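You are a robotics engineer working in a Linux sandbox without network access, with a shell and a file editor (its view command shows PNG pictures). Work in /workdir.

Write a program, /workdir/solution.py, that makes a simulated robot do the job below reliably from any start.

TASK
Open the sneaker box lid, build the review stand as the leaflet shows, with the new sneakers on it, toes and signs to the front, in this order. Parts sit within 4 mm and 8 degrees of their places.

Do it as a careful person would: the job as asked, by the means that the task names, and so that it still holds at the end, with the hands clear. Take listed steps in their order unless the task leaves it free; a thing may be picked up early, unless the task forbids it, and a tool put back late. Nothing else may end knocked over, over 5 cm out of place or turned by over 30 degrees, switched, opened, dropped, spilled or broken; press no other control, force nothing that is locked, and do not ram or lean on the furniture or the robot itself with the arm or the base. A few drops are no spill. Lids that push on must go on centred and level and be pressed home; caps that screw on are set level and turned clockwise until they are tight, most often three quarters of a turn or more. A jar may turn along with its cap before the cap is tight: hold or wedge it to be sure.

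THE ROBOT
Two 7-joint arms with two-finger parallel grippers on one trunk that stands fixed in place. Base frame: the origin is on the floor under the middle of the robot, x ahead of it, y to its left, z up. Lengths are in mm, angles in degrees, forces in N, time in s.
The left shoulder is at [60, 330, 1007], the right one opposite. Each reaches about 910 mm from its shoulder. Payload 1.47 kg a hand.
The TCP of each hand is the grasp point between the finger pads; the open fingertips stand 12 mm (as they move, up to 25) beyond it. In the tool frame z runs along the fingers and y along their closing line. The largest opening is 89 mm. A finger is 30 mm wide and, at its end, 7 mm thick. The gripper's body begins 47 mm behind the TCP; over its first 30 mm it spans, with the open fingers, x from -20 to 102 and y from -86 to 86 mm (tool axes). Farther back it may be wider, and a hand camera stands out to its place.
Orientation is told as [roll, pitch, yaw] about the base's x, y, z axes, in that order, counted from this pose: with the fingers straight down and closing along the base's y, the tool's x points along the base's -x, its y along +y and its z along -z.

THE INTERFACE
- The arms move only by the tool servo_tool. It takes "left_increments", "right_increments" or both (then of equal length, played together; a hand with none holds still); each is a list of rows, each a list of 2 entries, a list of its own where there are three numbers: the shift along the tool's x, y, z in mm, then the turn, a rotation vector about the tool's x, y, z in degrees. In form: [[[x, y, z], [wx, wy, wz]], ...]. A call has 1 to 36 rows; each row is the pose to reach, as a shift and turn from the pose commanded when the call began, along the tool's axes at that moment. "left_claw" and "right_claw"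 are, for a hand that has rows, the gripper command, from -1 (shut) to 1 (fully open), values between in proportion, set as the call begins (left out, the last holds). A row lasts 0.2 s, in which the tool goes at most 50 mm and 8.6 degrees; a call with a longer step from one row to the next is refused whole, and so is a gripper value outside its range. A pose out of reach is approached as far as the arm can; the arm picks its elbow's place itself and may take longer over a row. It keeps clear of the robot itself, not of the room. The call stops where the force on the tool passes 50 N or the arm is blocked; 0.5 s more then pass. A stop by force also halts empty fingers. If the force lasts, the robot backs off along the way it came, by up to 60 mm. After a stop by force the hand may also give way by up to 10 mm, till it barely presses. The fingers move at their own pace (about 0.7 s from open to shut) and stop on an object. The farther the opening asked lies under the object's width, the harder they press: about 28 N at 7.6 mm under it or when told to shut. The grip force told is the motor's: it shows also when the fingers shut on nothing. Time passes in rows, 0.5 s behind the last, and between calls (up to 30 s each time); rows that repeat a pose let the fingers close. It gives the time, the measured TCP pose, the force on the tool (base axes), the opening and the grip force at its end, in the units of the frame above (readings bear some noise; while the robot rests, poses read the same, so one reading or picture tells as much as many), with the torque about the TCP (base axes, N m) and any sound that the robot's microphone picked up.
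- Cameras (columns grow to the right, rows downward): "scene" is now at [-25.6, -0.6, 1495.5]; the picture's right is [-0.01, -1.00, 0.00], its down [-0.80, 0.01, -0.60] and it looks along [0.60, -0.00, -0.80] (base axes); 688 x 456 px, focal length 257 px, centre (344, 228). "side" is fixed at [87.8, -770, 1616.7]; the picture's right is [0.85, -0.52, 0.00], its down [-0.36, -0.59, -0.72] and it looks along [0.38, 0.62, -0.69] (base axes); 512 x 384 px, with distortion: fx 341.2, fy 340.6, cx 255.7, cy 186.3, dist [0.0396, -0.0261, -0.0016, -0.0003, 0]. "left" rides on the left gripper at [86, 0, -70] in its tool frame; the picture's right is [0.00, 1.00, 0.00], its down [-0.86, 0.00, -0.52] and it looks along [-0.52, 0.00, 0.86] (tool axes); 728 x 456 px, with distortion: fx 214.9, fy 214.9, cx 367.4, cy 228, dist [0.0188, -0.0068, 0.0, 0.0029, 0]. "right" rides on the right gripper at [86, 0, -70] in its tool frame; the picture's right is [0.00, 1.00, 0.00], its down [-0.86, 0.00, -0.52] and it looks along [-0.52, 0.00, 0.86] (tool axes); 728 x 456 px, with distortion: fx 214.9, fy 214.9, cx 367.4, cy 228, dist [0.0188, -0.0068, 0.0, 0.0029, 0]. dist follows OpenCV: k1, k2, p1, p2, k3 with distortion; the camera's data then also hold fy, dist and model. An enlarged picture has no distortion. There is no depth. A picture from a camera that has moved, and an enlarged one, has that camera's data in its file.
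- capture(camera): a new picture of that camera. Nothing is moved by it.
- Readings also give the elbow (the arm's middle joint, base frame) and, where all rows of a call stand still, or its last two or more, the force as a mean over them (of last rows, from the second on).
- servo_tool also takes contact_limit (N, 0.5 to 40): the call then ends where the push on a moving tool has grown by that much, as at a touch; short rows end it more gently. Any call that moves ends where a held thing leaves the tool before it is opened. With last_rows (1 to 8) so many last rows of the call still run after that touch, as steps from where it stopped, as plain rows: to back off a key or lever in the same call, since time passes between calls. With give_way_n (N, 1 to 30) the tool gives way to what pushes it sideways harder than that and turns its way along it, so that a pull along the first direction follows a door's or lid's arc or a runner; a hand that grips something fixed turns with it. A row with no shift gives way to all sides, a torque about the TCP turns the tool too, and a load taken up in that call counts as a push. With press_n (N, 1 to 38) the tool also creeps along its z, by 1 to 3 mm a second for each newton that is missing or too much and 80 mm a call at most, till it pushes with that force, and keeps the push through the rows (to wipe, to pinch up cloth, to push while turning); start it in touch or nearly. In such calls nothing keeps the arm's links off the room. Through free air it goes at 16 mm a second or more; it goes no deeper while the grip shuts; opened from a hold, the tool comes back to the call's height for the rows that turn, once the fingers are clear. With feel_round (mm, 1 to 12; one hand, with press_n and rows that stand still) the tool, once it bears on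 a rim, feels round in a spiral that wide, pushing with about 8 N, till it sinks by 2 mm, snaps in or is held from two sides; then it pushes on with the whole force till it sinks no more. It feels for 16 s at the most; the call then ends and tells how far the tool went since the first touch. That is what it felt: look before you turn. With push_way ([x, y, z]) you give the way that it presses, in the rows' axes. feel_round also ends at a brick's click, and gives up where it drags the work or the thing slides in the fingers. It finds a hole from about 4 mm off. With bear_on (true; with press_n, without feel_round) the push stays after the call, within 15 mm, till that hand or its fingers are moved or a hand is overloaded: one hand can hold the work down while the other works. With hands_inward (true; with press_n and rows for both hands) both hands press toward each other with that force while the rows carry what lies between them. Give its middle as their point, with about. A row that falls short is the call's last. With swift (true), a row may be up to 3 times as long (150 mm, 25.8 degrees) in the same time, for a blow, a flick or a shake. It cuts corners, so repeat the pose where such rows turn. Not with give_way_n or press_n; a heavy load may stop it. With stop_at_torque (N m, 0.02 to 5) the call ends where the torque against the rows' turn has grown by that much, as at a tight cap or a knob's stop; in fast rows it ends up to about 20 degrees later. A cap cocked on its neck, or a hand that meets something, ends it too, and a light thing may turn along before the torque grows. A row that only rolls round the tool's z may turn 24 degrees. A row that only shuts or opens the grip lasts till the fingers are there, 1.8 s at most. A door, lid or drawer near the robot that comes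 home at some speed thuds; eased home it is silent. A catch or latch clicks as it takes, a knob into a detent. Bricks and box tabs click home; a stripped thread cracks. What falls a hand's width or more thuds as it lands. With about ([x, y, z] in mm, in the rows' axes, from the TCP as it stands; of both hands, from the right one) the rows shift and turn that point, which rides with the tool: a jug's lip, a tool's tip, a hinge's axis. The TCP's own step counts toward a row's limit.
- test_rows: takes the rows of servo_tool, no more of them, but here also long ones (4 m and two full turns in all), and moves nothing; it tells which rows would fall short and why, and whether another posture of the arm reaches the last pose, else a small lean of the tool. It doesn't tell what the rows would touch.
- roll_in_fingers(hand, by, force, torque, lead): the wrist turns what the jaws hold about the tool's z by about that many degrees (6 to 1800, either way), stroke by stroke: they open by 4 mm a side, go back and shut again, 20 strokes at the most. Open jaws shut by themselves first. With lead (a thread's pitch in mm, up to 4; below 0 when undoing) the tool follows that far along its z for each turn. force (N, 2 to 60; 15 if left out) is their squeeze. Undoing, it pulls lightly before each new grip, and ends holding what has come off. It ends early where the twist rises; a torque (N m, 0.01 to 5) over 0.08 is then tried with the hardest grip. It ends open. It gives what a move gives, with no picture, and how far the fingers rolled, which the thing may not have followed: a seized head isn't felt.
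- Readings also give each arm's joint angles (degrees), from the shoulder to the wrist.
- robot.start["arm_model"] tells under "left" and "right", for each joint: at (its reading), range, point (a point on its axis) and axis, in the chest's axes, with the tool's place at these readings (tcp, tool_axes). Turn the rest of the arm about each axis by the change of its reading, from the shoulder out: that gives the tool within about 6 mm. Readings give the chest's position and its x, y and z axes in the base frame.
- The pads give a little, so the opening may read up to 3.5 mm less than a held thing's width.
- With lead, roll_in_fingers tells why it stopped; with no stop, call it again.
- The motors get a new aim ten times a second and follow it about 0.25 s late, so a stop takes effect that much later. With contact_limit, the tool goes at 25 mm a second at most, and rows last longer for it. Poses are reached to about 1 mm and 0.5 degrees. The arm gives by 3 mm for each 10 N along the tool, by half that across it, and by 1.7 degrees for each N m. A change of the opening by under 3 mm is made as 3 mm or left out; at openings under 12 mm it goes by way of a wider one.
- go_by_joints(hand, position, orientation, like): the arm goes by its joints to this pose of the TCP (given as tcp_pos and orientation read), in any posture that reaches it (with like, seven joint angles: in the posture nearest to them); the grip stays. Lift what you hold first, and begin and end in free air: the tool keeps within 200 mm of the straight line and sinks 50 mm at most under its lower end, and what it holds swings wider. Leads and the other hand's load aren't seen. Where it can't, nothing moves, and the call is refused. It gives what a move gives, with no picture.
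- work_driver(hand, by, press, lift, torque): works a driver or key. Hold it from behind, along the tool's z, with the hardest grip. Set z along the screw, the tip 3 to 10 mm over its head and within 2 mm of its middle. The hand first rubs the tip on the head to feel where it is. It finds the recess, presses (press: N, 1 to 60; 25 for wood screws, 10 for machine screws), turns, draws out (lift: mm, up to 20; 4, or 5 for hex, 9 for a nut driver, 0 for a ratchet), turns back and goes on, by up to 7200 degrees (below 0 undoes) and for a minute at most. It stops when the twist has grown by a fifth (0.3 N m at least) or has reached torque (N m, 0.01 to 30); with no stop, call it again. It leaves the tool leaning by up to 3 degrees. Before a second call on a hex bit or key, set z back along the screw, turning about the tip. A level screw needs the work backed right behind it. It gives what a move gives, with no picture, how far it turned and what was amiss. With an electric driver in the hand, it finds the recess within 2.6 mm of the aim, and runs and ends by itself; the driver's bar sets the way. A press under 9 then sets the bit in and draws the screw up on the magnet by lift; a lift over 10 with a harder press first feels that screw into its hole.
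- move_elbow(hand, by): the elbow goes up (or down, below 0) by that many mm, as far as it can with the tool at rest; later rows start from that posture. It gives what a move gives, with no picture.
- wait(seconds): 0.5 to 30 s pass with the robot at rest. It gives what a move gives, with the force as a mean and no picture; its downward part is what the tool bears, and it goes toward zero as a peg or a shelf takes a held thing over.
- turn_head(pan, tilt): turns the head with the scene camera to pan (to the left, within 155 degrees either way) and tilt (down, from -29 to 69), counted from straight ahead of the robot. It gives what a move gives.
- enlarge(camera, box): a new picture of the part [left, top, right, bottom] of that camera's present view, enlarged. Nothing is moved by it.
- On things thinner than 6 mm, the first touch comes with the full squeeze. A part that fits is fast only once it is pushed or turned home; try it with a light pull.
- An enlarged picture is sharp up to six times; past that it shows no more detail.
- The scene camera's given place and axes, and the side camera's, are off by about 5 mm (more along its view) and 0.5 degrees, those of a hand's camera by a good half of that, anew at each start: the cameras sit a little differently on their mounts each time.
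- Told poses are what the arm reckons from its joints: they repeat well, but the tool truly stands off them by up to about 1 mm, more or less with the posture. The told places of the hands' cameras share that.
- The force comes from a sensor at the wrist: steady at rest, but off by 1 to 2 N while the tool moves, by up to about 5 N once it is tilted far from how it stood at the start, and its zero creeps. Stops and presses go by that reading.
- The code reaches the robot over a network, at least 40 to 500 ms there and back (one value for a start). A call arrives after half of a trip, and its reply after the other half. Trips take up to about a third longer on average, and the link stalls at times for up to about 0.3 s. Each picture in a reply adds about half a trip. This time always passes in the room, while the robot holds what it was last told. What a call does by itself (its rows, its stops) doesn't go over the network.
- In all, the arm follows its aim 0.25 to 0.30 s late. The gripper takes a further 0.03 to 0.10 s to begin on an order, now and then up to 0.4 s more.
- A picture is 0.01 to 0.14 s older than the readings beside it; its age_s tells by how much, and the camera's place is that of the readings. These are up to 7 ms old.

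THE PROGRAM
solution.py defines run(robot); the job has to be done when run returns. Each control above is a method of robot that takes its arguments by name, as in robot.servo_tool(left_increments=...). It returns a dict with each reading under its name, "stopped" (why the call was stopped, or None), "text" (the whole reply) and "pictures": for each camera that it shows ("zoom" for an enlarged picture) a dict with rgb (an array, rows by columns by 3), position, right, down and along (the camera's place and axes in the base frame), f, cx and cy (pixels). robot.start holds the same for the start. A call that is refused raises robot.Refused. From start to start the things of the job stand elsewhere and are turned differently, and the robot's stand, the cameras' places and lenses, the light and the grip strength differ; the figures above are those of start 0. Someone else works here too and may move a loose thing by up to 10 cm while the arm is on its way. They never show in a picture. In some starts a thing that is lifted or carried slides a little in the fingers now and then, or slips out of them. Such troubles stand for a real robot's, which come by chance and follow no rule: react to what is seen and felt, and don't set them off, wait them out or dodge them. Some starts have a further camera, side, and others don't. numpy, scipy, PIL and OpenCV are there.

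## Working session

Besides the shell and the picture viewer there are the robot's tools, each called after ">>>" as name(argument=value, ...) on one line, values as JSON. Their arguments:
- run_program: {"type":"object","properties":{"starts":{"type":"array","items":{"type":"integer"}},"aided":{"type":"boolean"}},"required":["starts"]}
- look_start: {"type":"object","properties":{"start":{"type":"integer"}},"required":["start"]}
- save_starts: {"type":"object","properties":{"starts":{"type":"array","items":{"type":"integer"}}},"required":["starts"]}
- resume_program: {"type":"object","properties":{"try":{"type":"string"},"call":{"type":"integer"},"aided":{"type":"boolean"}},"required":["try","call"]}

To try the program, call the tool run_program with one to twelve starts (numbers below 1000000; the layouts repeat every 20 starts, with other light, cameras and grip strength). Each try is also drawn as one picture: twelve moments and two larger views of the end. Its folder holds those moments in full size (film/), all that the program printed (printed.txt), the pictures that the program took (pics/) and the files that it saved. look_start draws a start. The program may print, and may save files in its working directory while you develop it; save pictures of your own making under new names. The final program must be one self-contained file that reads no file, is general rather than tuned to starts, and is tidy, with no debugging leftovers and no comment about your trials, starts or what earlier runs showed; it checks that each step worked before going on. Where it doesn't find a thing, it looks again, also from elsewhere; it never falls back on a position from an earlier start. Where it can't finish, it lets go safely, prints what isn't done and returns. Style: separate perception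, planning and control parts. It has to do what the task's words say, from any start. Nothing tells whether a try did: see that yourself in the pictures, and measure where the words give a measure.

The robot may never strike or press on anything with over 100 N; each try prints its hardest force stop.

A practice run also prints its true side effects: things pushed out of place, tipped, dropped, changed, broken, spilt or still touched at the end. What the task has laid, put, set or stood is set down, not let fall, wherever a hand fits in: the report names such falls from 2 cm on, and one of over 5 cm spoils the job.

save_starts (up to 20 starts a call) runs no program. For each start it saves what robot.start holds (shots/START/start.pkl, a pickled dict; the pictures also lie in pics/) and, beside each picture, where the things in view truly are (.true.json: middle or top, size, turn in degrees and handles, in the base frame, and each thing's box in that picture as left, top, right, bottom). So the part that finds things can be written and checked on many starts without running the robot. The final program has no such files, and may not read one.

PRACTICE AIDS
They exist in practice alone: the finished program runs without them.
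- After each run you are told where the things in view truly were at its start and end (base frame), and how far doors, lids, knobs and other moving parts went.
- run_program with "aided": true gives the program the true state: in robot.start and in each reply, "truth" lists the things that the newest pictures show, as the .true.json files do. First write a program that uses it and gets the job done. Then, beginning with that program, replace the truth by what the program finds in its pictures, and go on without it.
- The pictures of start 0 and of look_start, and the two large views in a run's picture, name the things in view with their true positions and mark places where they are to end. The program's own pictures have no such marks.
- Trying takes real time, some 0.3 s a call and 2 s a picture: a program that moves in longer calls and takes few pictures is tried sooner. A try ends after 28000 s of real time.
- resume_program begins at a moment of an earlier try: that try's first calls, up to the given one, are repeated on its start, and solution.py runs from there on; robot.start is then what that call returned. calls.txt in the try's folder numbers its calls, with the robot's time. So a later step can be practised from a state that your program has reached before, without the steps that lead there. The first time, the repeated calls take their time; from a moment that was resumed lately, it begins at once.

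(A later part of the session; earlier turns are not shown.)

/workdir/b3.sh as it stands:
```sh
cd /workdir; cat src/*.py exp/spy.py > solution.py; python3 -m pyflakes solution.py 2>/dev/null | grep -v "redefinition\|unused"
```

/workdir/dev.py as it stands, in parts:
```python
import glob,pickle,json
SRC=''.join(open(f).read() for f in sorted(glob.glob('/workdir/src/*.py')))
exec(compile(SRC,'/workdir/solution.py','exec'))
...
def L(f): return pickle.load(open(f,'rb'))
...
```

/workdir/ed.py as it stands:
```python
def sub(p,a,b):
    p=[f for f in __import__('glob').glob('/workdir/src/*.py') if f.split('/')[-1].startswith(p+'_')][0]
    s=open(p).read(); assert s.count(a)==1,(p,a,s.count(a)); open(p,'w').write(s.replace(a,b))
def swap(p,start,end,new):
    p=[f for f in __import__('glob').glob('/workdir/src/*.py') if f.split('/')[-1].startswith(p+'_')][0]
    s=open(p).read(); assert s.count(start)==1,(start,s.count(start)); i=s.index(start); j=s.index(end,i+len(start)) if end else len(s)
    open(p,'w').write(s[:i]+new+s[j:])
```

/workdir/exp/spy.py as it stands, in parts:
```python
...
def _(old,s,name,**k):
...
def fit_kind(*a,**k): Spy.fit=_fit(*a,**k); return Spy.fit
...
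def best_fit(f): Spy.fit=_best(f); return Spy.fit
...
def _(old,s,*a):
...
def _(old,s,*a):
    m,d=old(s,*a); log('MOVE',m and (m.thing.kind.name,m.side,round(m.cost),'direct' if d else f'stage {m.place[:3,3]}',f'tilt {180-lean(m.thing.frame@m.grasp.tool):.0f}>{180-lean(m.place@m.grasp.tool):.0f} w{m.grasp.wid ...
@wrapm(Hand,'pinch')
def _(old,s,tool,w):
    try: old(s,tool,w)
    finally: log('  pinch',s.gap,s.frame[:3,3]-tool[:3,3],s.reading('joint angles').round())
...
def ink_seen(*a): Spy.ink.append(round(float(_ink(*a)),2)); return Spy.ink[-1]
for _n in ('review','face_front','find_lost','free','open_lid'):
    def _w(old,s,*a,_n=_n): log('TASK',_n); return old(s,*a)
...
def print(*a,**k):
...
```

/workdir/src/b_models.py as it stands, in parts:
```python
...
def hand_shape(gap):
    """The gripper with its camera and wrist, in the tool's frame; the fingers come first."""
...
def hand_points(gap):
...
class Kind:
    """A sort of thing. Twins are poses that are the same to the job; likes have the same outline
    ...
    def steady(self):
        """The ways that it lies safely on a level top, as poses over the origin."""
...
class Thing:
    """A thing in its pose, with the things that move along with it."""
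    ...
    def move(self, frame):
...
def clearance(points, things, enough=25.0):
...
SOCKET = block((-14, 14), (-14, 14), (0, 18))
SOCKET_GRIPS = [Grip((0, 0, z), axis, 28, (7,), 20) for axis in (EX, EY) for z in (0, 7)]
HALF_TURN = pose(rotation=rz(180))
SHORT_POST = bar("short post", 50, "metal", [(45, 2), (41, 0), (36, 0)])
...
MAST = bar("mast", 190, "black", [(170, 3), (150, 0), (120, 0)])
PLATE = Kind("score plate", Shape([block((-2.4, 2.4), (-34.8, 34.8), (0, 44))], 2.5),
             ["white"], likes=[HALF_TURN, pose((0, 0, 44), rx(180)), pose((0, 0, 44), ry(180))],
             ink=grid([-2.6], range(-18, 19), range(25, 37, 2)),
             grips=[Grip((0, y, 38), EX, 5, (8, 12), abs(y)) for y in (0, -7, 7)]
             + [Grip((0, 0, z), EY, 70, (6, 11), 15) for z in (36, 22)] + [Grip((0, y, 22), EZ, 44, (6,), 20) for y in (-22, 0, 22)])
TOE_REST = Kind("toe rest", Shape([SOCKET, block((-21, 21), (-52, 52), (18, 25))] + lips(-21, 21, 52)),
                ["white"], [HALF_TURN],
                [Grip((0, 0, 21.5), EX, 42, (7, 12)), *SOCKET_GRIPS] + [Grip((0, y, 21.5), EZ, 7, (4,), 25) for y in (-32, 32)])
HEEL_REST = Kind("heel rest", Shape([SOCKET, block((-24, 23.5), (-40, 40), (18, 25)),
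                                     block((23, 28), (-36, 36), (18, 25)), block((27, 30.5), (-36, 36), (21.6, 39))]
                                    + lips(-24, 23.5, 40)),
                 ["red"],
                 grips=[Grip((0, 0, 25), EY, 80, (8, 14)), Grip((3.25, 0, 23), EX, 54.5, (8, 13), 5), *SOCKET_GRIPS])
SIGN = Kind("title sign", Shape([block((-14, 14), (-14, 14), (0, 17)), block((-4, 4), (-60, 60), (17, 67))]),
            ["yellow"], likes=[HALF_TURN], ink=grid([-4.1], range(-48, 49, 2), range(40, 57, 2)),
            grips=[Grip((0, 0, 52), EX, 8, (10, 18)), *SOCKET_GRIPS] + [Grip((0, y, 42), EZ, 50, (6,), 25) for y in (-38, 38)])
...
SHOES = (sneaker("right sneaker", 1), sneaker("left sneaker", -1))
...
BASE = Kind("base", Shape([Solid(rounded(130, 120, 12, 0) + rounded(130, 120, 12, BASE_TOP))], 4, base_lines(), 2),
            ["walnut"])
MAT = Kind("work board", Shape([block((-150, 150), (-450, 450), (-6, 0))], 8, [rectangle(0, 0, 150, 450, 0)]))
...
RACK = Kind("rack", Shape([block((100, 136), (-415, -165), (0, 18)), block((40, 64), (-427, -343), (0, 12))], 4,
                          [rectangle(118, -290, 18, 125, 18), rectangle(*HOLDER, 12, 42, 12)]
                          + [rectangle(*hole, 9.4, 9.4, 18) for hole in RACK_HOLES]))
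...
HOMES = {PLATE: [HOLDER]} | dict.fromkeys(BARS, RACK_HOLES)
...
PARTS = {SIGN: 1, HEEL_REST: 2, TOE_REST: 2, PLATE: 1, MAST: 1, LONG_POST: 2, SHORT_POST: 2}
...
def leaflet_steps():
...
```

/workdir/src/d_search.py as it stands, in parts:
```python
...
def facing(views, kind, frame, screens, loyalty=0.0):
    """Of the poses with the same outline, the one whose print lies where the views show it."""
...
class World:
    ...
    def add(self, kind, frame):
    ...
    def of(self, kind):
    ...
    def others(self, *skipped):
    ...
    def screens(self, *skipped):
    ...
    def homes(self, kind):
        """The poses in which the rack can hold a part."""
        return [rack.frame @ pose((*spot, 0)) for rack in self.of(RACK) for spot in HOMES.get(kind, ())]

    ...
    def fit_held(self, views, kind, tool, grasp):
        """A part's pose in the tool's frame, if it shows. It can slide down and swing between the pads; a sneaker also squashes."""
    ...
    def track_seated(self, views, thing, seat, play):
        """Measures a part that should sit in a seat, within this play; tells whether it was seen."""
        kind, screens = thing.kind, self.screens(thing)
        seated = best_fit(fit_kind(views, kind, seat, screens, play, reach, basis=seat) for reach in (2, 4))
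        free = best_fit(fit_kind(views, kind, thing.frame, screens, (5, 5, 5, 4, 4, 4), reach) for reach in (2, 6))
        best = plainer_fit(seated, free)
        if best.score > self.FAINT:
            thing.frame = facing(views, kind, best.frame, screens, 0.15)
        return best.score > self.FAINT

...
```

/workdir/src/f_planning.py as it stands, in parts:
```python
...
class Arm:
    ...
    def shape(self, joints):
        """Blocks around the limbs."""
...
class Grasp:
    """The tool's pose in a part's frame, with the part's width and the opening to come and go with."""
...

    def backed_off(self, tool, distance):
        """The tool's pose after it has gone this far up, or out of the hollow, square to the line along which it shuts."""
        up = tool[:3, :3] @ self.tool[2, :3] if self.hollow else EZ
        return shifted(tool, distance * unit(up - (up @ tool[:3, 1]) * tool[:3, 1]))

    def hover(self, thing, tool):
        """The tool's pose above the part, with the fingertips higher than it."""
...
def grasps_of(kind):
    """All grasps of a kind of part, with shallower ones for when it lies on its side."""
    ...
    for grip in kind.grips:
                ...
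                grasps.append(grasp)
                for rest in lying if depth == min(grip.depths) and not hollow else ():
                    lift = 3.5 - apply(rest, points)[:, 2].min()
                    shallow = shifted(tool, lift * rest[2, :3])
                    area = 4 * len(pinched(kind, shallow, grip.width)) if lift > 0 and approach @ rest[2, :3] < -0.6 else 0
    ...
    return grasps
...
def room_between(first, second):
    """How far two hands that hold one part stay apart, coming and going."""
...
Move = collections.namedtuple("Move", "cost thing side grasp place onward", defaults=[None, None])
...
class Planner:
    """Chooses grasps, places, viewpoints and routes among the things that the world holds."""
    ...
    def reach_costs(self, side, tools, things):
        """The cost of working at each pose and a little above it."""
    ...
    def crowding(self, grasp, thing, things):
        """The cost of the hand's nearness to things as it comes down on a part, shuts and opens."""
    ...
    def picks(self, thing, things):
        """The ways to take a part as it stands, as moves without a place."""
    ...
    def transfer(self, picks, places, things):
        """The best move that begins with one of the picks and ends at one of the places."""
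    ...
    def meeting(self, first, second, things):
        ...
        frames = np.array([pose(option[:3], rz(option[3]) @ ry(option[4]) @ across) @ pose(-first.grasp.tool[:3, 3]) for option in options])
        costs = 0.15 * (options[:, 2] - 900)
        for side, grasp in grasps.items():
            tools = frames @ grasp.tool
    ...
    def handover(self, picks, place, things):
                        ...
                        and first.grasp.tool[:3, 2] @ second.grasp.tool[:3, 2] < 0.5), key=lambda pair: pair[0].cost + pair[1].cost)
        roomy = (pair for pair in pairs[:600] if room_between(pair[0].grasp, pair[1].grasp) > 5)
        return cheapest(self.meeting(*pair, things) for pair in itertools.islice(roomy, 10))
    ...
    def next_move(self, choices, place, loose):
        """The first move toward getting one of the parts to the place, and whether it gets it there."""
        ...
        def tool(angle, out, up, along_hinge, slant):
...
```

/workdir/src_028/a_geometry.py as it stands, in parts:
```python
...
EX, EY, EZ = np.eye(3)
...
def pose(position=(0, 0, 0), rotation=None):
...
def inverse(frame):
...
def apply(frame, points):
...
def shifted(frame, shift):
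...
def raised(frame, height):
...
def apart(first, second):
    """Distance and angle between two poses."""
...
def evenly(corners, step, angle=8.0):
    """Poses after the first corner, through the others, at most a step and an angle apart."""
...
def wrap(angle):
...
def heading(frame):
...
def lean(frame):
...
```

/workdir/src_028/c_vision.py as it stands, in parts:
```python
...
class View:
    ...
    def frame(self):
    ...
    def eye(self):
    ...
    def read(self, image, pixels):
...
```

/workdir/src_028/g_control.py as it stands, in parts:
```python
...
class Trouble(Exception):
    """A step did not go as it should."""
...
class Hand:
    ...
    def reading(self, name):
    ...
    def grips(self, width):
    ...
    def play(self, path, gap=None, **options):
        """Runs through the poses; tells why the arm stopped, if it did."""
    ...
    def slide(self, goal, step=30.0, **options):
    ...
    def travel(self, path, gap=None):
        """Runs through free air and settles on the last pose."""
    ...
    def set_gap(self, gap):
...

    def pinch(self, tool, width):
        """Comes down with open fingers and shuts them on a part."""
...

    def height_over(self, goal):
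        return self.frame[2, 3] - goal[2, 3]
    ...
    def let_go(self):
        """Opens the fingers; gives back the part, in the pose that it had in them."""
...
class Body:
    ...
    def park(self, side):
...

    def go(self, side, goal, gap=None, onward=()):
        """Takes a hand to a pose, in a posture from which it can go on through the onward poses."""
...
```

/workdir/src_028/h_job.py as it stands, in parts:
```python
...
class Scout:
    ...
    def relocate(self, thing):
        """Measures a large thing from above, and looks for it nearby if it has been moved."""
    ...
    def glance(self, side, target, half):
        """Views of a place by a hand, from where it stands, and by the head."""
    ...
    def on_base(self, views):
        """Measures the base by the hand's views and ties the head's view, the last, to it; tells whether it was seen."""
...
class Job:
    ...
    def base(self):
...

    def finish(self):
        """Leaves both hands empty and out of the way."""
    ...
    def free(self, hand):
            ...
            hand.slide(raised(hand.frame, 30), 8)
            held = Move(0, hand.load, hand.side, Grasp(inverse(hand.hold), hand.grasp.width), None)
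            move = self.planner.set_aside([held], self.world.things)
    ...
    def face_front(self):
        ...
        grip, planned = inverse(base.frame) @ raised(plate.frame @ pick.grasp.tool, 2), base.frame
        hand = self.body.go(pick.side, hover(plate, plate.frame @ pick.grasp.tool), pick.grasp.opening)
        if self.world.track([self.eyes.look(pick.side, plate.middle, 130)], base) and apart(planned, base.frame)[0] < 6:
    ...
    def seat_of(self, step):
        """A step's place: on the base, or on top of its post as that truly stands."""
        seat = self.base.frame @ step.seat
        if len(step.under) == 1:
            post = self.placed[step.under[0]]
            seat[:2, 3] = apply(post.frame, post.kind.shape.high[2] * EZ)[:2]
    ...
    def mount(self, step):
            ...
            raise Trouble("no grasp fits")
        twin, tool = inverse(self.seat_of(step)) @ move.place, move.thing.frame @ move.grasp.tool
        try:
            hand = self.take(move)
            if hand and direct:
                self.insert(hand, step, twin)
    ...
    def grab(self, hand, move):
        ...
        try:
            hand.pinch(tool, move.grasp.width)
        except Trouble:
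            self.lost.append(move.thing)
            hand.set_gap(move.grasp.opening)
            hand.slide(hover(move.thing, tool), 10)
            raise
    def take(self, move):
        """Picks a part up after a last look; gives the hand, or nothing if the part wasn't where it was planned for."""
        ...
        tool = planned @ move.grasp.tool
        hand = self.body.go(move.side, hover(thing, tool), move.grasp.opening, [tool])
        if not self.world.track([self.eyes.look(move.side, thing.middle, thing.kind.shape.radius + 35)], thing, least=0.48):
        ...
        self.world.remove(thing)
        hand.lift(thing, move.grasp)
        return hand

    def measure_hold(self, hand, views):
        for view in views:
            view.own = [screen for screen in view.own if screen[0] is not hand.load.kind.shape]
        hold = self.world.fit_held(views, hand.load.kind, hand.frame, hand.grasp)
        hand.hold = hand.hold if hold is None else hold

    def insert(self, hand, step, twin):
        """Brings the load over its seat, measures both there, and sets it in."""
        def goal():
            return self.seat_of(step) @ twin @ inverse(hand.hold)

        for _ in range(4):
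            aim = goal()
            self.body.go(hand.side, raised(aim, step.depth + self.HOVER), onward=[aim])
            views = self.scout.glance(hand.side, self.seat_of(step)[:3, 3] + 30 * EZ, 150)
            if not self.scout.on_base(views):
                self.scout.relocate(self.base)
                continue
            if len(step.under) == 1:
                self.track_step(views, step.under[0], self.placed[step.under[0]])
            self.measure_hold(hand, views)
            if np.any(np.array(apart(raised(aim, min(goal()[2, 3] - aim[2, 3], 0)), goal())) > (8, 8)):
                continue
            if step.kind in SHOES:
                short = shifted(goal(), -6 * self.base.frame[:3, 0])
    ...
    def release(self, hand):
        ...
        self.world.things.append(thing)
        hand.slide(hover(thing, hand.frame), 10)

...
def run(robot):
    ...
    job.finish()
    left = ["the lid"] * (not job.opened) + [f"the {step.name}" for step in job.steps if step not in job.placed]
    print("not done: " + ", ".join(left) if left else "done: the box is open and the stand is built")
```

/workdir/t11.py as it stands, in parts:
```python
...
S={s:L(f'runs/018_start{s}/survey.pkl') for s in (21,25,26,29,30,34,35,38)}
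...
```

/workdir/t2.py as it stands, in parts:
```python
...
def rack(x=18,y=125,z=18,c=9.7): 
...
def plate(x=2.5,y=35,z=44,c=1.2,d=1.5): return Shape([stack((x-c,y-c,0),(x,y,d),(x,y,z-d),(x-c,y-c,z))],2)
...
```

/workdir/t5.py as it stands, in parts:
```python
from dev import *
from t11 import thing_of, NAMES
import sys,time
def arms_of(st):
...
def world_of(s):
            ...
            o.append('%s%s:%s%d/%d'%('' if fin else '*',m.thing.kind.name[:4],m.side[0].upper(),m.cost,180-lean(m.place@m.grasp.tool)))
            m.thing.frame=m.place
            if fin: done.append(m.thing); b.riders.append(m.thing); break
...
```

```bash
cd /workdir && cat > t49.py <<'E'
from t5 import *
for kind in (PLATE,SIGN,TOE_REST,HEEL_REST,SHOES[0],SHORT_POST,MAST):
  print(kind.name,len(grasps_of(kind)))
  for rest in kind.steady:
    g=[]
    for gr in grasps_of(kind):
        T=rest@gr.tool
        if T[2,2]<-0.24:
            z=apply(T,np.vstack([hand_points(gr.opening),hand_points(round(gr.width))]))[:,2].min()
            if z>-2: g.append((round(z,1),gr.width,round(180-lean(T)),round(gr.dislike)))
    print('  up',rest[2,:3].round(2),len(g),sorted(set(g),key=lambda q:q[3]+.3*q[2])[:7])
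E
python3 t49.py
```

```text
score plate 658
  up [1. 0. 0.] 6 [(np.float64(0.5), 44, 0, 32), (np.float64(0.5), 44, 0, 33)]
  up [-1.  0.  0.] 6 [(np.float64(0.5), 44, 0, 32), (np.float64(0.5), 44, 0, 33)]
title sign 176
  up [0. 0. 1.] 28 [(np.float64(33.9), 8, 0, 0), (np.float64(30.5), 8, 15, 0), (np.float64(41.9), 8, 0, 5), (np.float64(28.6), 8, 30, 0), (np.float64(38.2), 8, 15, 5), (np.float64(28.3), 8, 45, 0), (np.float64(22.8), 8, 45, 0)]
  up [ 0.98  0.   -0.2 ] 18 [(np.float64(2.6), 28, 34, 20), (np.float64(0.8), 28, 49, 20), (np.float64(1.7), 50, 11, 33), (np.float64(-1.3), 28, 64, 20), (np.float64(0.1), 28, 64, 20), (np.float64(2.5), 28, 49, 28), (np.float64(1.8), 50, 19, 56)]
  up [-0.98  0.   -0.2 ] 18 [(np.float64(2.6), 28, 34, 20), (np.float64(0.8), 28, 49, 20), (np.float64(1.7), 50, 11, 33), (np.float64(-1.3), 28, 64, 20), (np.float64(0.1), 28, 64, 20), (np.float64(2.5), 28, 49, 28), (np.float64(1.8), 50, 19, 56)]
toe rest 140
  up [0. 0. 1.] 30 [(np.float64(9.5), 42, 0, 0), (np.float64(14.5), 42, 0, 3), (np.float64(5.9), 42, 15, 0), (np.float64(10.7), 42, 15, 3), (np.float64(3.4), 42, 30, 0), (np.float64(7.7), 42, 30, 3), (np.float64(2.1), 42, 45, 0)]
  up [0.93 0.   0.36] 0 []
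  up [ 0.  0. -1.] 52 [(np.float64(-0.5), 42, 0, 0), (np.float64(4.5), 42, 0, 3), (np.float64(0.8), 42, 15, 2), (np.float64(0.7), 42, 15, 3), (np.float64(1.0), 42, 30, 2), (np.float64(1.5), 42, 45, 3), (np.float64(3.5), 42, 45, 4)]
heel rest 252
  up [0. 0. 1.] 60 [(np.float64(11.0), 80, 0, 0), (np.float64(17.0), 80, 0, 4), (np.float64(7.5), 80, 15, 0), (np.float64(9.9), 54.5, 0, 5), (np.float64(14.9), 54.5, 0, 8), (np.float64(13.3), 80, 15, 4), (np.float64(5.1), 80, 30, 0)]
  up [-0.79  0.    0.61] 33 [(np.float64(10.6), 80, 7, 0), (np.float64(10.4), 80, 8, 0), (np.float64(16.5), 80, 7, 4), (np.float64(16.4), 80, 8, 4), (np.float64(7.6), 80, 22, 0), (np.float64(7.5), 80, 23, 0), (np.float64(13.2), 80, 22, 4)]
  up [0.87 0.   0.49] 31 [(np.float64(10.1), 80, 1, 0), (np.float64(7.0), 80, 14, 0), (np.float64(16.1), 80, 1, 4), (np.float64(6.7), 80, 16, 0), (np.float64(12.9), 80, 14, 4), (np.float64(30.1), 80, 1, 8), (np.float64(4.6), 80, 29, 0)]
  up [ 0.94  0.   -0.35] 47 [(np.float64(7.0), 80, 6, 0), (np.float64(6.1), 80, 9, 0), (np.float64(15.9), 80, 9, 2), (np.float64(13.0), 80, 6, 4), (np.float64(16.8), 80, 6, 4), (np.float64(3.9), 80, 21, 0), (np.float64(12.0), 80, 9, 4)]
  up [ 0.12  0.   -0.99] 62 [(np.float64(0.5), 80, 8, 2), (np.float64(0.7), 80, 7, 4), (np.float64(0.5), 80, 8, 4), (np.float64(0.7), 80, 22, 2), (np.float64(0.7), 80, 23, 2), (np.float64(0.7), 54.5, 7, 8), (np.float64(0.7), 54.5, 17, 7)]
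right sneaker 87
  up [0. 0. 1.] 16 [(np.float64(36.1), 8, 6, 0), (np.float64(36.6), 8, 16, 0), (np.float64(38.2), 8, 30, 0), (np.float64(41.4), 8, 40, 0)]
  up [-0.08  0.99 -0.08] 29 [(np.float64(28.8), 67.6, 7, 30), (np.float64(27.0), 70.84, 7, 30), (np.float64(25.8), 70.84, 11, 30), (np.float64(27.5), 67.6, 11, 30), (np.float64(31.0), 70.84, 7, 32), (np.float64(32.8), 67.6, 7, 32), (np.float64(31.5), 67.6, 11, 32)]
  up [-0.07 -0.99 -0.13] 30 [(np.float64(25.6), 70.84, 8, 30), (np.float64(27.2), 67.6, 8, 30), (np.float64(24.1), 70.84, 13, 30), (np.float64(25.7), 67.6, 13, 30), (np.float64(31.2), 67.6, 8, 32), (np.float64(29.5), 70.84, 8, 32), (np.float64(28.0), 70.84, 13, 32)]
  up [ 0.28  0.   -0.96] 12 [(np.float64(62.6), 67, 1, 40), (np.float64(59.6), 67, 14, 40), (np.float64(59.1), 67, 16, 40), (np.float64(57.0), 67, 29, 40), (np.float64(56.7), 67, 31, 40), (np.float64(55.5), 67, 46, 40), (np.float64(55.6), 67, 61, 40)]
short post 2016
  up [0. 0. 1.] 400 [(np.float64(21.0), 16, 0, 0), (np.float64(16.0), 16, 0, 0), (np.float64(25.0), 16, 0, 2), (np.float64(23.0), 16, 0, 4), (np.float64(28.0), 16, 0, 4), (np.float64(1.0), 16, 0, 4), (np.float64(12.7), 16, 15, 0)]
  up [-0. -1.  0.] 84 [(np.float64(2.9), 16, 0, 4), (np.float64(2.9), 16, 0, 5), (np.float64(2.9), 16, 0, 7), (np.float64(1.0), 16, 0, 8), (np.float64(1.0), 16, 0, 10), (np.float64(2.9), 16, 15, 6), (np.float64(2.9), 16, 15, 7)]
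mast 1448
  up [-0. -1.  0.] 84 [(np.float64(2.9), 16, 0, 4), (np.float64(2.9), 16, 0, 7), (np.float64(1.0), 16, 0, 8), (np.float64(2.9), 16, 15, 5), (np.float64(1.0), 16, 0, 11), (np.float64(2.9), 16, 15, 8), (np.float64(3.0), 16, 30, 8)]
```

```bash
cd /workdir && python3 - <<'E'
from ed import *
sub('f',"""                    lift = 3.5 - apply(rest, points)[:, 2].min()
""","""                    lift = 1 - apply(rest @ tool, hand_points(round(grip.width)))[:, 2].min()
""")
sub('b',"for axis in (EX, EY) for z in (0, 7)]","for axis in (EX, EY) for z in (-3, 7)]")
E
python3 t49.py | cut -c1-200 | sed 's/np.float64//g' | head -12; (timeout 500 python3 t48.py 1 10 plate > o1.txt & timeout 500 python3 t48.py 2 12 toe > o2.txt; wait; cat o1.txt o2.txt)
```

```text
score plate 642
  up [1. 0. 0.] 10 [((1.0), 70, 0, 28), ((1.0), 44, 0, 32), ((1.0), 70, 0, 32), ((1.0), 44, 0, 33)]
  up [-1.  0.  0.] 10 [((1.0), 70, 0, 28), ((1.0), 44, 0, 32), ((1.0), 70, 0, 32), ((1.0), 44, 0, 33)]
title sign 190
  up [0. 0. 1.] 28 [((33.9), 8, 0, 0), ((30.5), 8, 15, 0), ((41.9), 8, 0, 5), ((28.6), 8, 30, 0), ((38.2), 8, 15, 5), ((28.3), 8, 45, 0), (n
  up [ 0.98  0.   -0.2 ] 25 [((9.7), 28, 4, 20), ((7.7), 28, 11, 20), ((6.1), 28, 19, 20), ((4.5), 28, 26, 20), ((3.2), 28, 34, 20), ((1.4),
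  up [-0.98  0.   -0.2 ] 25 [((9.7), 28, 4, 20), ((7.7), 28, 11, 20), ((6.1), 28, 19, 20), ((4.5), 28, 26, 20), ((3.2), 28, 34, 20), ((1.4),
toe rest 174
  up [0. 0. 1.] 30 [((9.5), 42, 0, 0), ((14.5), 42, 0, 3), ((5.9), 42, 15, 0), ((10.7), 42, 15, 3), ((3.4), 42, 30, 0), ((7.7), 42, 30, 3), 
  up [0.93 0.   0.36] 7 [((-0.2), 28, 21, 20), ((1.0), 28, 21, 26), ((1.0), 28, 36, 28), ((1.0), 28, 51, 29)]
  up [ 0.  0. -1.] 62 [((-0.5), 42, 0, 0), ((4.5), 42, 0, 3), ((1.0), 42, 15, 2), ((0.7), 42, 15, 3), ((1.0), 42, 30, 2), ((1.0), 42, 45, 3)
heel rest 293
9 score plate [-1.0, 0.0, 0.0] [593.0, -187.0] *heel:R9/0 w80 *titl:R10/0 w8 ----- 71s
5 score plate [-1.0, 0.0, 0.0] [600.0, -464.0] *titl:R10/0 w8 Hscor:R78/46 w70 z863 m0.5 5s
7 score plate [1.0, 0.0, 0.0] [660.0, -238.0] *titl:R15/0 w8 Hscor:R79/46 w70 z863 m0.5 13s
7 score plate [1.0, 0.0, 0.0] [695.0, -270.0] *heel:R9/0 w80 Hscor:R79/46 w70 z863 m0.5 5s
6 score plate [1.0, 0.0, 0.0] [530.0, -204.0] Hscor:R78/46 w70 z863 m0.5 4s
6 score plate [1.0, 0.0, 0.0] [615.0, -262.0] *titl:R6/0 w8 *long:R13/14 w16 ----- 41s
13 score plate [-1.0, 0.0, 0.0] [693.0, -155.0] Hscor:R74/46 w70 z873 m0.5 4s
8 score plate [1.0, 0.0, 0.0] [562.0, -367.0] *titl:R10/0 w8 Hscor:R75/46 w70 z873 m0.5 15s
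3 score plate [-1.0, 0.0, 0.0] [658.0, -335.0] Hscor:R74/46 w70 z873 m0.5 3s
5 score plate [-1.0, 0.0, 0.0] [605.0, -466.0] Hscor:R74/46 w70 z873 m0.5 4s
16 right toe rest [0.0, 0.0, 1.0] [407.0, -258.0] toe :L7/0 w42 0s
5 left toe rest [0.9, 0.0, 0.4] [525.0, -297.0] ----- 7s
7 right toe rest [0.0, 0.0, 1.0] [533.0, -264.0] toe :R6/0 w42 0s
3 right toe rest [0.9, 0.0, 0.4] [570.0, -235.0] ----- 1s
12 right toe rest [0.9, 0.0, 0.4] [587.0, -268.0] ----- 0s
12 right toe rest [0.0, 0.0, 1.0] [566.0, -255.0] toe :R6/0 w42 0s
3 right toe rest [0.0, 0.0, 1.0] [593.0, -285.0] toe :R6/0 w42 0s
17 right toe rest [0.0, 0.0, 1.0] [558.0, -125.0] toe :L20/14 w42 0s
1 left toe rest [0.0, 0.0, -1.0] [607.0, -335.0] Htoe :R85/89 w28 z950 m2.5 6s
14 right toe rest [0.0, 0.0, 1.0] [585.0, -350.0] toe :R6/0 w42 0s
6 right toe rest [0.0, 0.0, -1.0] [598.0, 70.0] Htoe :R91/89 w28 z950 m2.5 5s
14 right toe rest [0.9, 0.0, 0.4] [607.0, -97.0] ----- 0s
```

```bash
cd /workdir && cat > t50.py <<'E'
from t5 import *
kind=TOE_REST; rest=kind.steady[1]
F=[];S=[]
for gr in grasps_of(kind):
    for tw in kind.twins[:1]:
        T=rest@tw@gr.tool
        if T[2,2]<-0.24 and apply(T,np.vstack([hand_points(gr.opening),hand_points(round(gr.width))]))[:,2].min()>-2: F.append(gr)
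    if gr.dislike<10 and gr.tool[2,2]<-.5: S.append(gr)
for f in F:
    r=sorted([(round(room_between(f,s),1),s.tool[:3,2].round(1).tolist(),s.tool[:3,3].round().tolist()) for s in S])[::-1][:2]
    print(f.tool[:3,2],f.tool[:3,3],f.tool[:3,0],r)
E
python3 t50.py | sed 's/np.float64//g'
```

```text
[-1.  0. -0.] [17.73  0.   -3.  ] [-0.  0.  1.] [((1.1), [0.0, 0.5, -0.9], [0.0, -6.0, 32.0]), ((1.1), [0.0, 0.5, -0.9], [0.0, -6.0, 32.0])]
[-1.  0. -0.] [18.83  0.   -2.57] [-0.  0.  1.] [((1.1), [0.0, 0.0, -1.0], [0.0, 0.0, 38.0]), ((1.1), [0.0, 0.0, -1.0], [0.0, 0.0, 38.0])]
[-1.  0. -0.] [17.73  0.   -3.  ] [ 0.  0. -1.] [((2.0), [0.0, 0.0, -1.0], [0.0, 0.0, 38.0]), ((2.0), [0.0, 0.0, -1.0], [0.0, 0.0, 38.0])]
[-1.  0. -0.] [18.83  0.   -2.57] [ 0.  0. -1.] [((1.6), [0.0, 0.0, -1.0], [0.0, 0.0, 38.0]), ((1.6), [0.0, 0.0, -1.0], [0.0, 0.0, 38.0])]
[-0.97  0.    0.26] [20.72  0.   -6.19] [ 0.26 -0.    0.97] [((3.9), [0.0, 0.0, -1.0], [0.0, 0.0, 38.0]), ((3.9), [0.0, 0.0, -1.0], [0.0, 0.0, 38.0])]
[-0.97  0.    0.26] [20.72  0.   -6.19] [-0.26  0.   -0.97] [((3.9), [0.0, 0.0, -1.0], [0.0, 0.0, 38.0]), ((3.9), [0.0, 0.0, -1.0], [0.0, 0.0, 38.0])]
[-0.87  0.    0.5 ] [20.49  0.   -9.87] [ 0.5  -0.    0.87] [((4.5), [0.0, 0.7, -0.7], [0.0, -12.0, 33.0]), ((4.5), [0.0, 0.7, -0.7], [0.0, -12.0, 33.0])]
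```

```bash
cd /workdir && python3 - <<'E'
from ed import *
sub('f',"""        roomy = (pair for pair in pairs[:600] if room_between(pair[0].grasp, pair[1].grasp) > 5)""",
"""        roomy = (pair for pair in pairs[:600] if room_between(pair[0].grasp, pair[1].grasp) > 3)""")
sub('f',"""        costs = 0.15 * (options[:, 2] - 900)
""","""        costs = 0.15 * (options[:, 2] - 900) + 4 * max(10 - room_between(first.grasp, second.grasp), 0)
""")
sub('f',"""    def backed_off(self, tool, distance):""","""    def at(self, tool):
        \"\"\"The same grasp, with the tool elsewhere on the part.\"\"\"
        return Grasp(tool, self.width, self.dislike, self.opening - round(self.width), self.hollow)

    def backed_off(self, tool, distance):""")
sub('d',"""        return [rack.frame @ pose((*spot, 0)) for rack in self.of(RACK) for spot in HOMES.get(kind, ())]""",
"""        return [rack.frame @ pose((*spot, 0)) @ like for rack in self.of(RACK) for spot in HOMES.get(kind, ()) for like in kind.likes]""")
swap('g',"    def pinch(self, tool, width):","    def height_over",'''    def pinch(self, near, tool, width):
        """Comes by way of a near pose with open fingers, and shuts them on a part."""
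        self.travel(evenly([self.frame, near], 20))
        self.slide(tool, 5, contact_limit=5)
        if apart(self.frame, tool)[0] > 2.5:
            raise Trouble("the fingers met something on their way")
        self.set_gap(0)
        if not self.grips(width):
            raise Trouble(f"the fingers shut to {self.gap:.0f} mm instead of {width:.0f}")

    def take_on(self, thing, grasp):
        self.load, self.hold, self.grasp, self.has_missed = thing, inverse(grasp.tool), grasp, False

    def lift(self):
        start, free, high = (raised(self.frame, height) for height in (0, 24, 45))
        self.travel(evenly([start, free], 4) + evenly([free, high], 10))

''')
sub('g',"""    def go(self, side, goal, gap=None, onward=()):""","""    @contextlib.contextmanager
    def beside(self, hand):
        \"\"\"Leaves a laden arm where it is, as a thing to keep clear of, while the other one moves.\"\"\"
        members = [(hand_shape(round(hand.gap)), hand.frame), (hand.load.kind.shape, hand.frame @ hand.hold),
                   (hand.arm.shape(hand.reading("joint angles")), np.eye(4))]
        standing, self.planner.working = [self.planner.world.add(Kind("arm", shape), frame) for shape, frame in members], None
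        try:
            yield
        finally:
            self.planner.world.things, self.planner.working = self.planner.world.others(*standing), hand.side

    def withdraw(self, hand, path, holder):
        \"\"\"Takes an open hand along a path away from the part that the holder has, and parks it.\"\"\"
        with self.beside(holder):
            hand.play(evenly([hand.frame] + path, 10))
            self.park(hand.side)

    def pass_on(self, giver, taker, grasp):
        \"\"\"The taker comes for the part that the giver holds out; the hand that ends up empty withdraws.\"\"\"
        part = giver.frame @ giver.hold
        coming, going = ([part @ tool for tool in one.path] for one in (grasp, giver.grasp.at(inverse(giver.hold))))
        with self.beside(giver):
            self.go(taker.side, coming[-1], grasp.opening, coming[-2::-1])
        try:
            taker.pinch(coming[2], coming[0], grasp.width)
        except Trouble:
            taker.set_gap(grasp.opening)
            self.withdraw(taker, coming[2:], giver)
            raise
        taker.take_on(giver.let_go(), grasp)
        self.withdraw(giver, going, taker)

    def go(self, side, goal, gap=None, onward=()):""")
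sub('h',"""held = Move(0, hand.load, hand.side, Grasp(inverse(hand.hold), hand.grasp.width), None)""","""held = Move(0, hand.load, hand.side, hand.grasp.at(inverse(hand.hold)))""")
sub('h',"""hand = self.body.go(pick.side, hover(plate, plate.frame @ pick.grasp.tool), pick.grasp.opening)""","""hand = self.body.go(pick.side, pick.grasp.hover(plate, plate.frame @ pick.grasp.tool), pick.grasp.opening)""")
sub('h',"""        twin, tool = inverse(self.seat_of(step)) @ move.place, move.thing.frame @ move.grasp.tool
        try:
            hand = self.take(move)
""","""        twin, tool = inverse(self.seat_of(step)) @ (move.onward or move).place, move.thing.frame @ move.grasp.tool
        try:
            hand = self.take(move)
            if hand and move.onward:
                hand = self.hand_over(hand, move)
""")
sub('h',"""            hand.pinch(tool, move.grasp.width)
""","""            hand.pinch(move.grasp.backed_off(tool, 40), tool, move.grasp.width)
""")
sub('h',"""hand.slide(hover(move.thing, tool), 10)""","""hand.slide(move.grasp.hover(move.thing, tool), 10)""")
sub('h',"""self.body.go(move.side, hover(thing, tool), move.grasp.opening, [tool])""","""self.body.go(move.side, move.grasp.hover(thing, tool), move.grasp.opening, [tool])""")
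sub('h',"""        hand.lift(thing, move.grasp)
        return hand
""","""        hand.take_on(thing, move.grasp)
        hand.lift()
        return hand

    def hand_over(self, giver, move):
        \"\"\"Holds the load out and lets the other hand take it; gives that hand.\"\"\"
        taker, kind = self.hands[move.onward.side], giver.load.kind
        self.body.go(giver.side, move.place @ move.grasp.tool)
        self.measure_hold(giver, self.scout.glance(giver.side, apply(move.place, kind.shape.middle), kind.shape.radius + 50))
        if room_between(giver.grasp.at(inverse(giver.hold)), move.onward.grasp) < 1.5:
            raise Trouble("it leaves the other hand no room")
        self.body.pass_on(giver, taker, move.onward.grasp)
        return taker
""")
swap('h',"    def measure_hold(self, hand, views):","            if len(step.under) == 1:\n                self.track_step",'''    def measure_hold(self, hand, views):
        kind = hand.load.kind
        for view in views:
            view.own = [screen for screen in view.own if screen[0] is not kind.shape]
        hold = self.world.fit_held(views, kind, hand.frame, hand.grasp)
        if hold is not None:
            hand.hold = inverse(hand.frame) @ facing(views, kind, hand.frame @ hold, self.world.screens(), 0.25)
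            if apart(hold, hand.hold)[1] > 90:
                hand.grasp = hand.grasp.at(inverse(hand.hold) @ hold @ hand.grasp.tool)
                raise Trouble("its print shows that it is held the wrong way round")

    def insert(self, hand, step, twin):
        """Brings the load over its seat, measures both there, and sets it in."""
        def goal():
            return self.seat_of(step) @ twin @ inverse(hand.hold)

        for attempt in range(4):
            aim = goal()
            self.body.go(hand.side, raised(aim, step.depth + self.HOVER), onward=[aim])
            views = self.scout.glance(hand.side, self.seat_of(step)[:3, 3] + 30 * EZ, 150)
            if not self.scout.on_base(views) and attempt == 0:
                self.scout.relocate(self.base)
                continue
''')
sub('h',"""        hand.slide(hover(thing, hand.frame), 10)""","""        hand.slide(hand.grasp.hover(thing, hand.frame), 10)""")
sub('h',"""    left = ["the lid"] * (not job.opened) + [f"the {step.name}" for step in job.steps if step not in job.placed]
""","""    left = job.undone()
""")
sub('h',"""    def finish(self):""","""    def undone(self):
        askew = self.placed and abs(wrap(heading(self.base.frame) - heading(self.world.of(MAT)[0].frame))) > 20
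        return (["the lid"] * (not self.opened) + ["turning the stand to the front"] * bool(askew)
                + [f"the {step.name}" for step in self.steps if step not in self.placed])

    def finish(self):""")
sub('d',"""        seated = best_fit(fit_kind(views, kind, seat, screens, play, reach, basis=seat) for reach in (2, 4))
""","""        like = min(kind.likes, key=lambda option: apart(seat @ option, thing.frame)[1])
        seated = best_fit(fit_kind(views, kind, seat @ like, screens, play, reach, basis=seat) for reach in (2, 4))
""")
s=open('exp/spy.py').read()
s=s.replace("def _(old,s,tool,w):\n    try: old(s,tool,w)","def _(old,s,near,tool,w):\n    try: old(s,near,tool,w)")
s=s.replace("'direct' if d else","f'HANDOVER at {m.place[:3,3]} w{m.onward.grasp.width}' if m.onward else 'direct' if d else")
s=s.replace("for _n in ('review',","for _n in ('hand_over','review',")
open('exp/spy.py','w').write(s)
E
sh b3.sh; (timeout 560 python3 t5.py p 0 1 2 3 4 5 6 7 8 9 > o1.txt & timeout 560 python3 t5.py p 10 11 12 13 14 15 16 17 18 19 > o2.txt; wait; cat o1.txt o2.txt)
```

```text
0 [504. -48.] scor:R26/14 shor:R19/14 shor:R21/0 long:R6/0 long:R6/0 heel:R8/0 heel:R13/0 toe :R11/0 toe :R14/0 righ:L18/5 left:L15/15 mast:R6/0 titl:R6/0 10s
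1 [600.  90.] scor:R31/14 shor:L29/30 shor:R70/45 long:R13/14 long:R13/14 heel:L19/14 *mast:R13/14 *heel:R78/30 heel:R24/30 toe :L6/0 toe :R10/0 righ:L16/15 left:L14/15 mast:R31/30 titl:R46/45 6s
2 [495. -60.] scor:R26/14 shor:R10/0 shor:R10/0 long:R6/0 long:R6/0 heel:R6/0 heel:R8/0 toe :R11/0 toe :L16/14 righ:L18/5 left:R16/15 mast:R6/0 titl:R6/0 10s
3 [600. -10.] scor:R44/14 shor:R36/14 *long:R80/45 shor:R30/30 long:R13/14 long:R13/14 heel:R25/14 heel:R30/14 toe :R6/0 toe :R6/0 righ:L16/15 left:L20/15 mast:R21/14 titl:R31/45 9s
4 [495.  40.] scor:R26/14 shor:R13/0 shor:R18/0 long:R6/0 long:R6/0 heel:R17/0 heel:R14/0 toe :L6/0 toe :R18/14 righ:L18/5 left:L18/5 mast:R6/0 titl:R13/14 11s
5 [ 555. -112.] scor:R45/30 shor:R32/14 shor:R34/30 long:R6/0 long:R6/0 heel:R6/0 heel:R6/0 toe :R7/0 toe :R8/0 righ:L17/15 left:L29/30 mast:R13/14 titl:R11/0 5s
6 [545.  90.] *heel:R6/0 scor:R26/14 shor:R28/30 shor:R43/30 long:R9/0 long:R6/0 heel:L6/0 heel:R11/0 toe :R6/0 toe :R15/0 righ:L18/5 left:L17/15 mast:R24/30 titl:R28/30 13s
7 [600. -60.] scor:R26/14 shor:R35/14 shor:R64/45 long:R13/14 long:R13/14 heel:R21/14 heel:R6/0 toe :R6/0 toe :R28/30 righ:L16/15 left:L28/30 mast:R18/14 titl:R28/45 6s
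8 [545. -10.] scor:R26/14 shor:R18/0 shor:R10/0 long:R6/0 long:R6/0 heel:R15/0 heel:R22/0 toe :L6/0 toe :R6/0 righ:L18/5 left:L16/15 mast:R13/0 titl:R17/14 10s
9 [545. -10.] scor:R26/14 shor:R19/14 shor:R15/0 long:R6/0 long:R6/0 heel:R15/0 heel:R13/0 toe :R8/0 toe :R13/0 righ:L18/5 left:L16/15 mast:R13/0 titl:R17/14 10s
10 [600.  38.] scor:R40/30 shor:R32/30 shor:R42/30 long:R13/14 long:R13/14 heel:L32/30 heel:R21/14 toe :R6/0 toe :R6/0 righ:L16/15 left:L14/15 mast:R28/30 titl:R37/45 8s
11 [495.  90.] scor:R26/14 shor:L10/0 shor:R17/0 long:R6/0 long:R6/0 heel:R17/14 heel:R12/0 toe :L6/0 toe :R6/0 righ:L18/5 left:L18/5 mast:R13/14 titl:L13/14 12s
12 [600. -60.] scor:R26/14 shor:R19/14 shor:R11/0 long:R13/14 long:R13/14 heel:R23/14 heel:R14/0 toe :R6/0 toe :R6/0 righ:L16/15 left:L28/30 mast:R18/14 titl:R28/45 7s
13 [600.  40.] scor:R26/14 shor:R32/30 shor:R92/82 long:R17/14 long:R30/14 heel:L32/30 *mast:R13/14 heel:R45/30 toe :R6/0 toe :R32/30 righ:L16/15 left:L14/15 mast:R27/30 titl:R37/45 22s
14 [ 600. -110.] scor:R37/14 shor:R32/14 *mast:R16/14 *heel:R62/30 shor:R89/38 long:R13/14 long:R36/14 heel:R15/0 heel:R6/0 toe :R6/0 toe :R6/0 righ:L16/15 left:----- mast:R15/14 titl:R25/30 26s
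15 [565. -46.] scor:R26/14 shor:R28/30 shor:R97/79 long:R6/0 long:R13/14 heel:R14/0 heel:R13/0 toe :R6/0 toe :R16/14 righ:L18/5 left:L18/15 mast:R13/14 titl:R19/14 25s
16 [455. -12.] scor:R26/14 shor:R10/0 shor:R24/0 long:R6/0 long:R6/0 heel:R7/0 heel:R8/0 toe :L6/0 toe :R21/0 righ:L18/5 left:L18/15 mast:R6/0 titl:R6/0 11s
17 [521. -55.] scor:R26/14 shor:R10/0 shor:R32/14 long:R6/0 long:R6/0 heel:R7/0 heel:R11/0 toe :R6/0 toe :R14/0 righ:L18/5 left:L15/15 mast:R6/0 titl:R8/0 9s
18 [565.  44.] scor:R26/14 shor:R25/14 shor:R90/52 long:R7/0 long:R6/0 heel:L17/14 heel:R9/0 toe :L128/45 toe :R8/0 righ:L18/5 left:L16/15 mast:R20/14 titl:R27/30 73s
19 [600.  40.] scor:R26/14 shor:R28/30 shor:R38/30 long:R13/14 long:R13/14 heel:R24/30 heel:R27/14 toe :R6/0 toe :R6/0 righ:L16/15 left:L14/15 mast:R28/30 titl:R37/45 5s
```

```bash
cd /workdir && sed "s#/workdir/src/#/workdir/src_028/#" dev.py > dev028.py && sed "s/from dev import/from dev028 import/" t11.py > t11_028.py && sed "s/from dev import/from dev028 import/; s/from t11 /from t11_028 /" t5.py > t5_028.py && timeout 500 python3 t5_028.py p 13 14 15 18
```

```text
13 [600.  40.] scor:R26/14 shor:R32/30 shor:R123/59 long:R13/14 long:R13/14 heel:L32/30 *mast:R13/14 heel:R32/30 toe :R6/0 toe :R6/0 righ:L16/15 left:L14/15 mast:R27/30 titl:R37/45 6s
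14 [ 600. -110.] scor:R37/14 shor:R32/14 *mast:R16/14 *long:R13/14 *heel:R62/30 *shor:R102/59 shor:R10/0 long:R6/0 long:R36/14 heel:R15/0 heel:R6/0 toe :R6/0 toe :R6/0 righ:L16/15 left:L39/40 mast:R15/14 titl:R25/30 15s
15 [565. -46.] scor:R26/14 shor:R28/30 *mast:R6/0 *shor:R158/14 shor:R98/59 long:R6/0 long:R13/14 heel:R14/0 heel:R13/0 toe :R6/0 toe :R7/0 righ:L18/5 left:L18/15 mast:R13/14 titl:R19/14 13s
18 [565.  44.] scor:R26/14 shor:R25/14 *long:R26/14 *shor:R71/75 shor:R10/0 long:R7/0 long:R6/0 heel:L17/14 heel:R9/0 toe :L6/0 toe :R8/0 righ:L18/5 left:L16/15 mast:R20/14 titl:R27/30 16s
```

```bash
cd /workdir && cat > t51.py <<'E'
from t5 import *
s=int(sys.argv[1]); name=sys.argv[2]
A=arms_of(L(f'shots/{s}/start.pkl')); W,X,Y=world_of(s); P=Planner(A,W); b=W.of(BASE)[0]; done=[]
for st in leaflet_steps():
    if st.name==name: break
    for _ in range(7):
        ch=[t for t in W.of(st.kind) if t not in done]
        m,fin=P.next_move(ch,b.frame@st.seat,[t for t in W.things if t.kind in PARTS and t not in done])
        m.thing.frame=(m.onward or m).place
        if fin: done.append(m.thing); b.riders.append(m.thing); break
    if st.kind is PLATE:
        if abs(heading(b.frame))>20: b.move(pose((X-40,Y-283,716)))
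        b.move(shifted(b.frame,[min(0,max(565,X-45)-b.frame[0,3]),0,0]))
place=b.frame@st.seat
for t in W.things:
    if t.kind in PARTS and t not in done: print(t.kind.name,t.middle,clearance(apply(place,st.kind.skin),[t]))
for t in [t for t in W.of(st.kind) if t not in done]:
  for P.margin in P.MARGINS:
    pk=P.picks(t,W.others(t)); m=P.transfer(pk,[place],W.others(t)); print(len(pk),m and m.cost)
  for p in pk[:20]: print(p.side,round(p.cost),P.reach_costs(p.side,[place@p.grasp.tool],W.others(t)),P.crowding(p.grasp,Thing(t.kind,place),W.others(t)))
E
python3 t51.py 14 "left sneaker" & python3 t51.py 18 "right toe rest" > o2.txt; wait; cat o2.txt
```

```text
mast [ 763. -340.  811.] 25.0
title sign [ 701. -375.  749.] 25.0
8 39.73419577537692
8 39.73419577537692
20 39.73419577537692
right 74 [23.85] 0.0
right 77 [10.82] 0.0
right 31 [17.45] 0.0
right 31 [17.45] 0.0
right 67 [21.06] 0.0
right 69 [18.37] 0.0
left 17 [inf] 0.0
left 73 [inf] 0.0
left 55 [inf] 0.0
left 10 [inf] 0.0
left 73 [inf] 0.0
left 59 [inf] 0.0
left 29 [24.75] 0.0
left 19 [21.8] 0.0
left 68 [inf] 0.0
left 70 [inf] 0.0
left 47 [10.75] 0.0
left 29 [10.73] 0.0
left 78 [24.11] 0.0
left 78 [24.08] 0.0
toe rest [ 450. -183.  732.] 25.0
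toe rest [ 478. -357.  732.] 25.0
mast [ 692. -386.  811.] 25.0
title sign [ 630. -221.  749.] 25.0
45 6.4
52 6.4
54 6.4
right 12 [0.] 0.0
right 9 [0.] 0.0
right 12 [1.68] 0.0
right 9 [1.68] 0.0
right 24 [3.75] 0.0
right 30 [3.75] 0.0
right 13 [3.75] 0.0
right 18 [3.75] 2.0401679500571324
right 35 [7.5] 0.0
right 50 [7.5] 0.0
right 20 [7.5] inf
right 34 [7.5] inf
right 47 [22.59] 6.922743469585758
right 63 [22.77] 8.475155472896263
right 70 [22.56] inf
right 75 [22.75] inf
right 56 [47.21] inf
right 67 [47.47] inf
right 78 [inf] inf
right 82 [inf] inf
25 8.808426374551074
30 8.808426374551074
32 8.808426374551074
right 11 [0.] 0.0
right 9 [0.] 0.0
right 11 [1.68] 0.0
right 9 [1.68] 0.0
right 16 [3.75] 0.0
right 21 [3.75] 0.0
right 13 [3.75] 0.0
right 18 [3.75] 2.0401679500571324
right 29 [7.5] 0.0
right 44 [7.5] 0.0
right 20 [7.5] inf
right 34 [7.5] inf
right 43 [22.59] 6.922743469585758
right 59 [22.77] 8.475155472896263
right 70 [22.56] inf
right 75 [22.75] inf
right 53 [47.21] inf
right 65 [47.47] inf
right 67 [inf] 49.82757367283891
right 79 [inf] 49.27394447074161
```

```bash
cd /workdir && sed -i 's/            m.thing.frame=m.place/            m.thing.frame=(m.onward or m).place/' t5.py && sh b3.sh
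```

```text
(no output)
```

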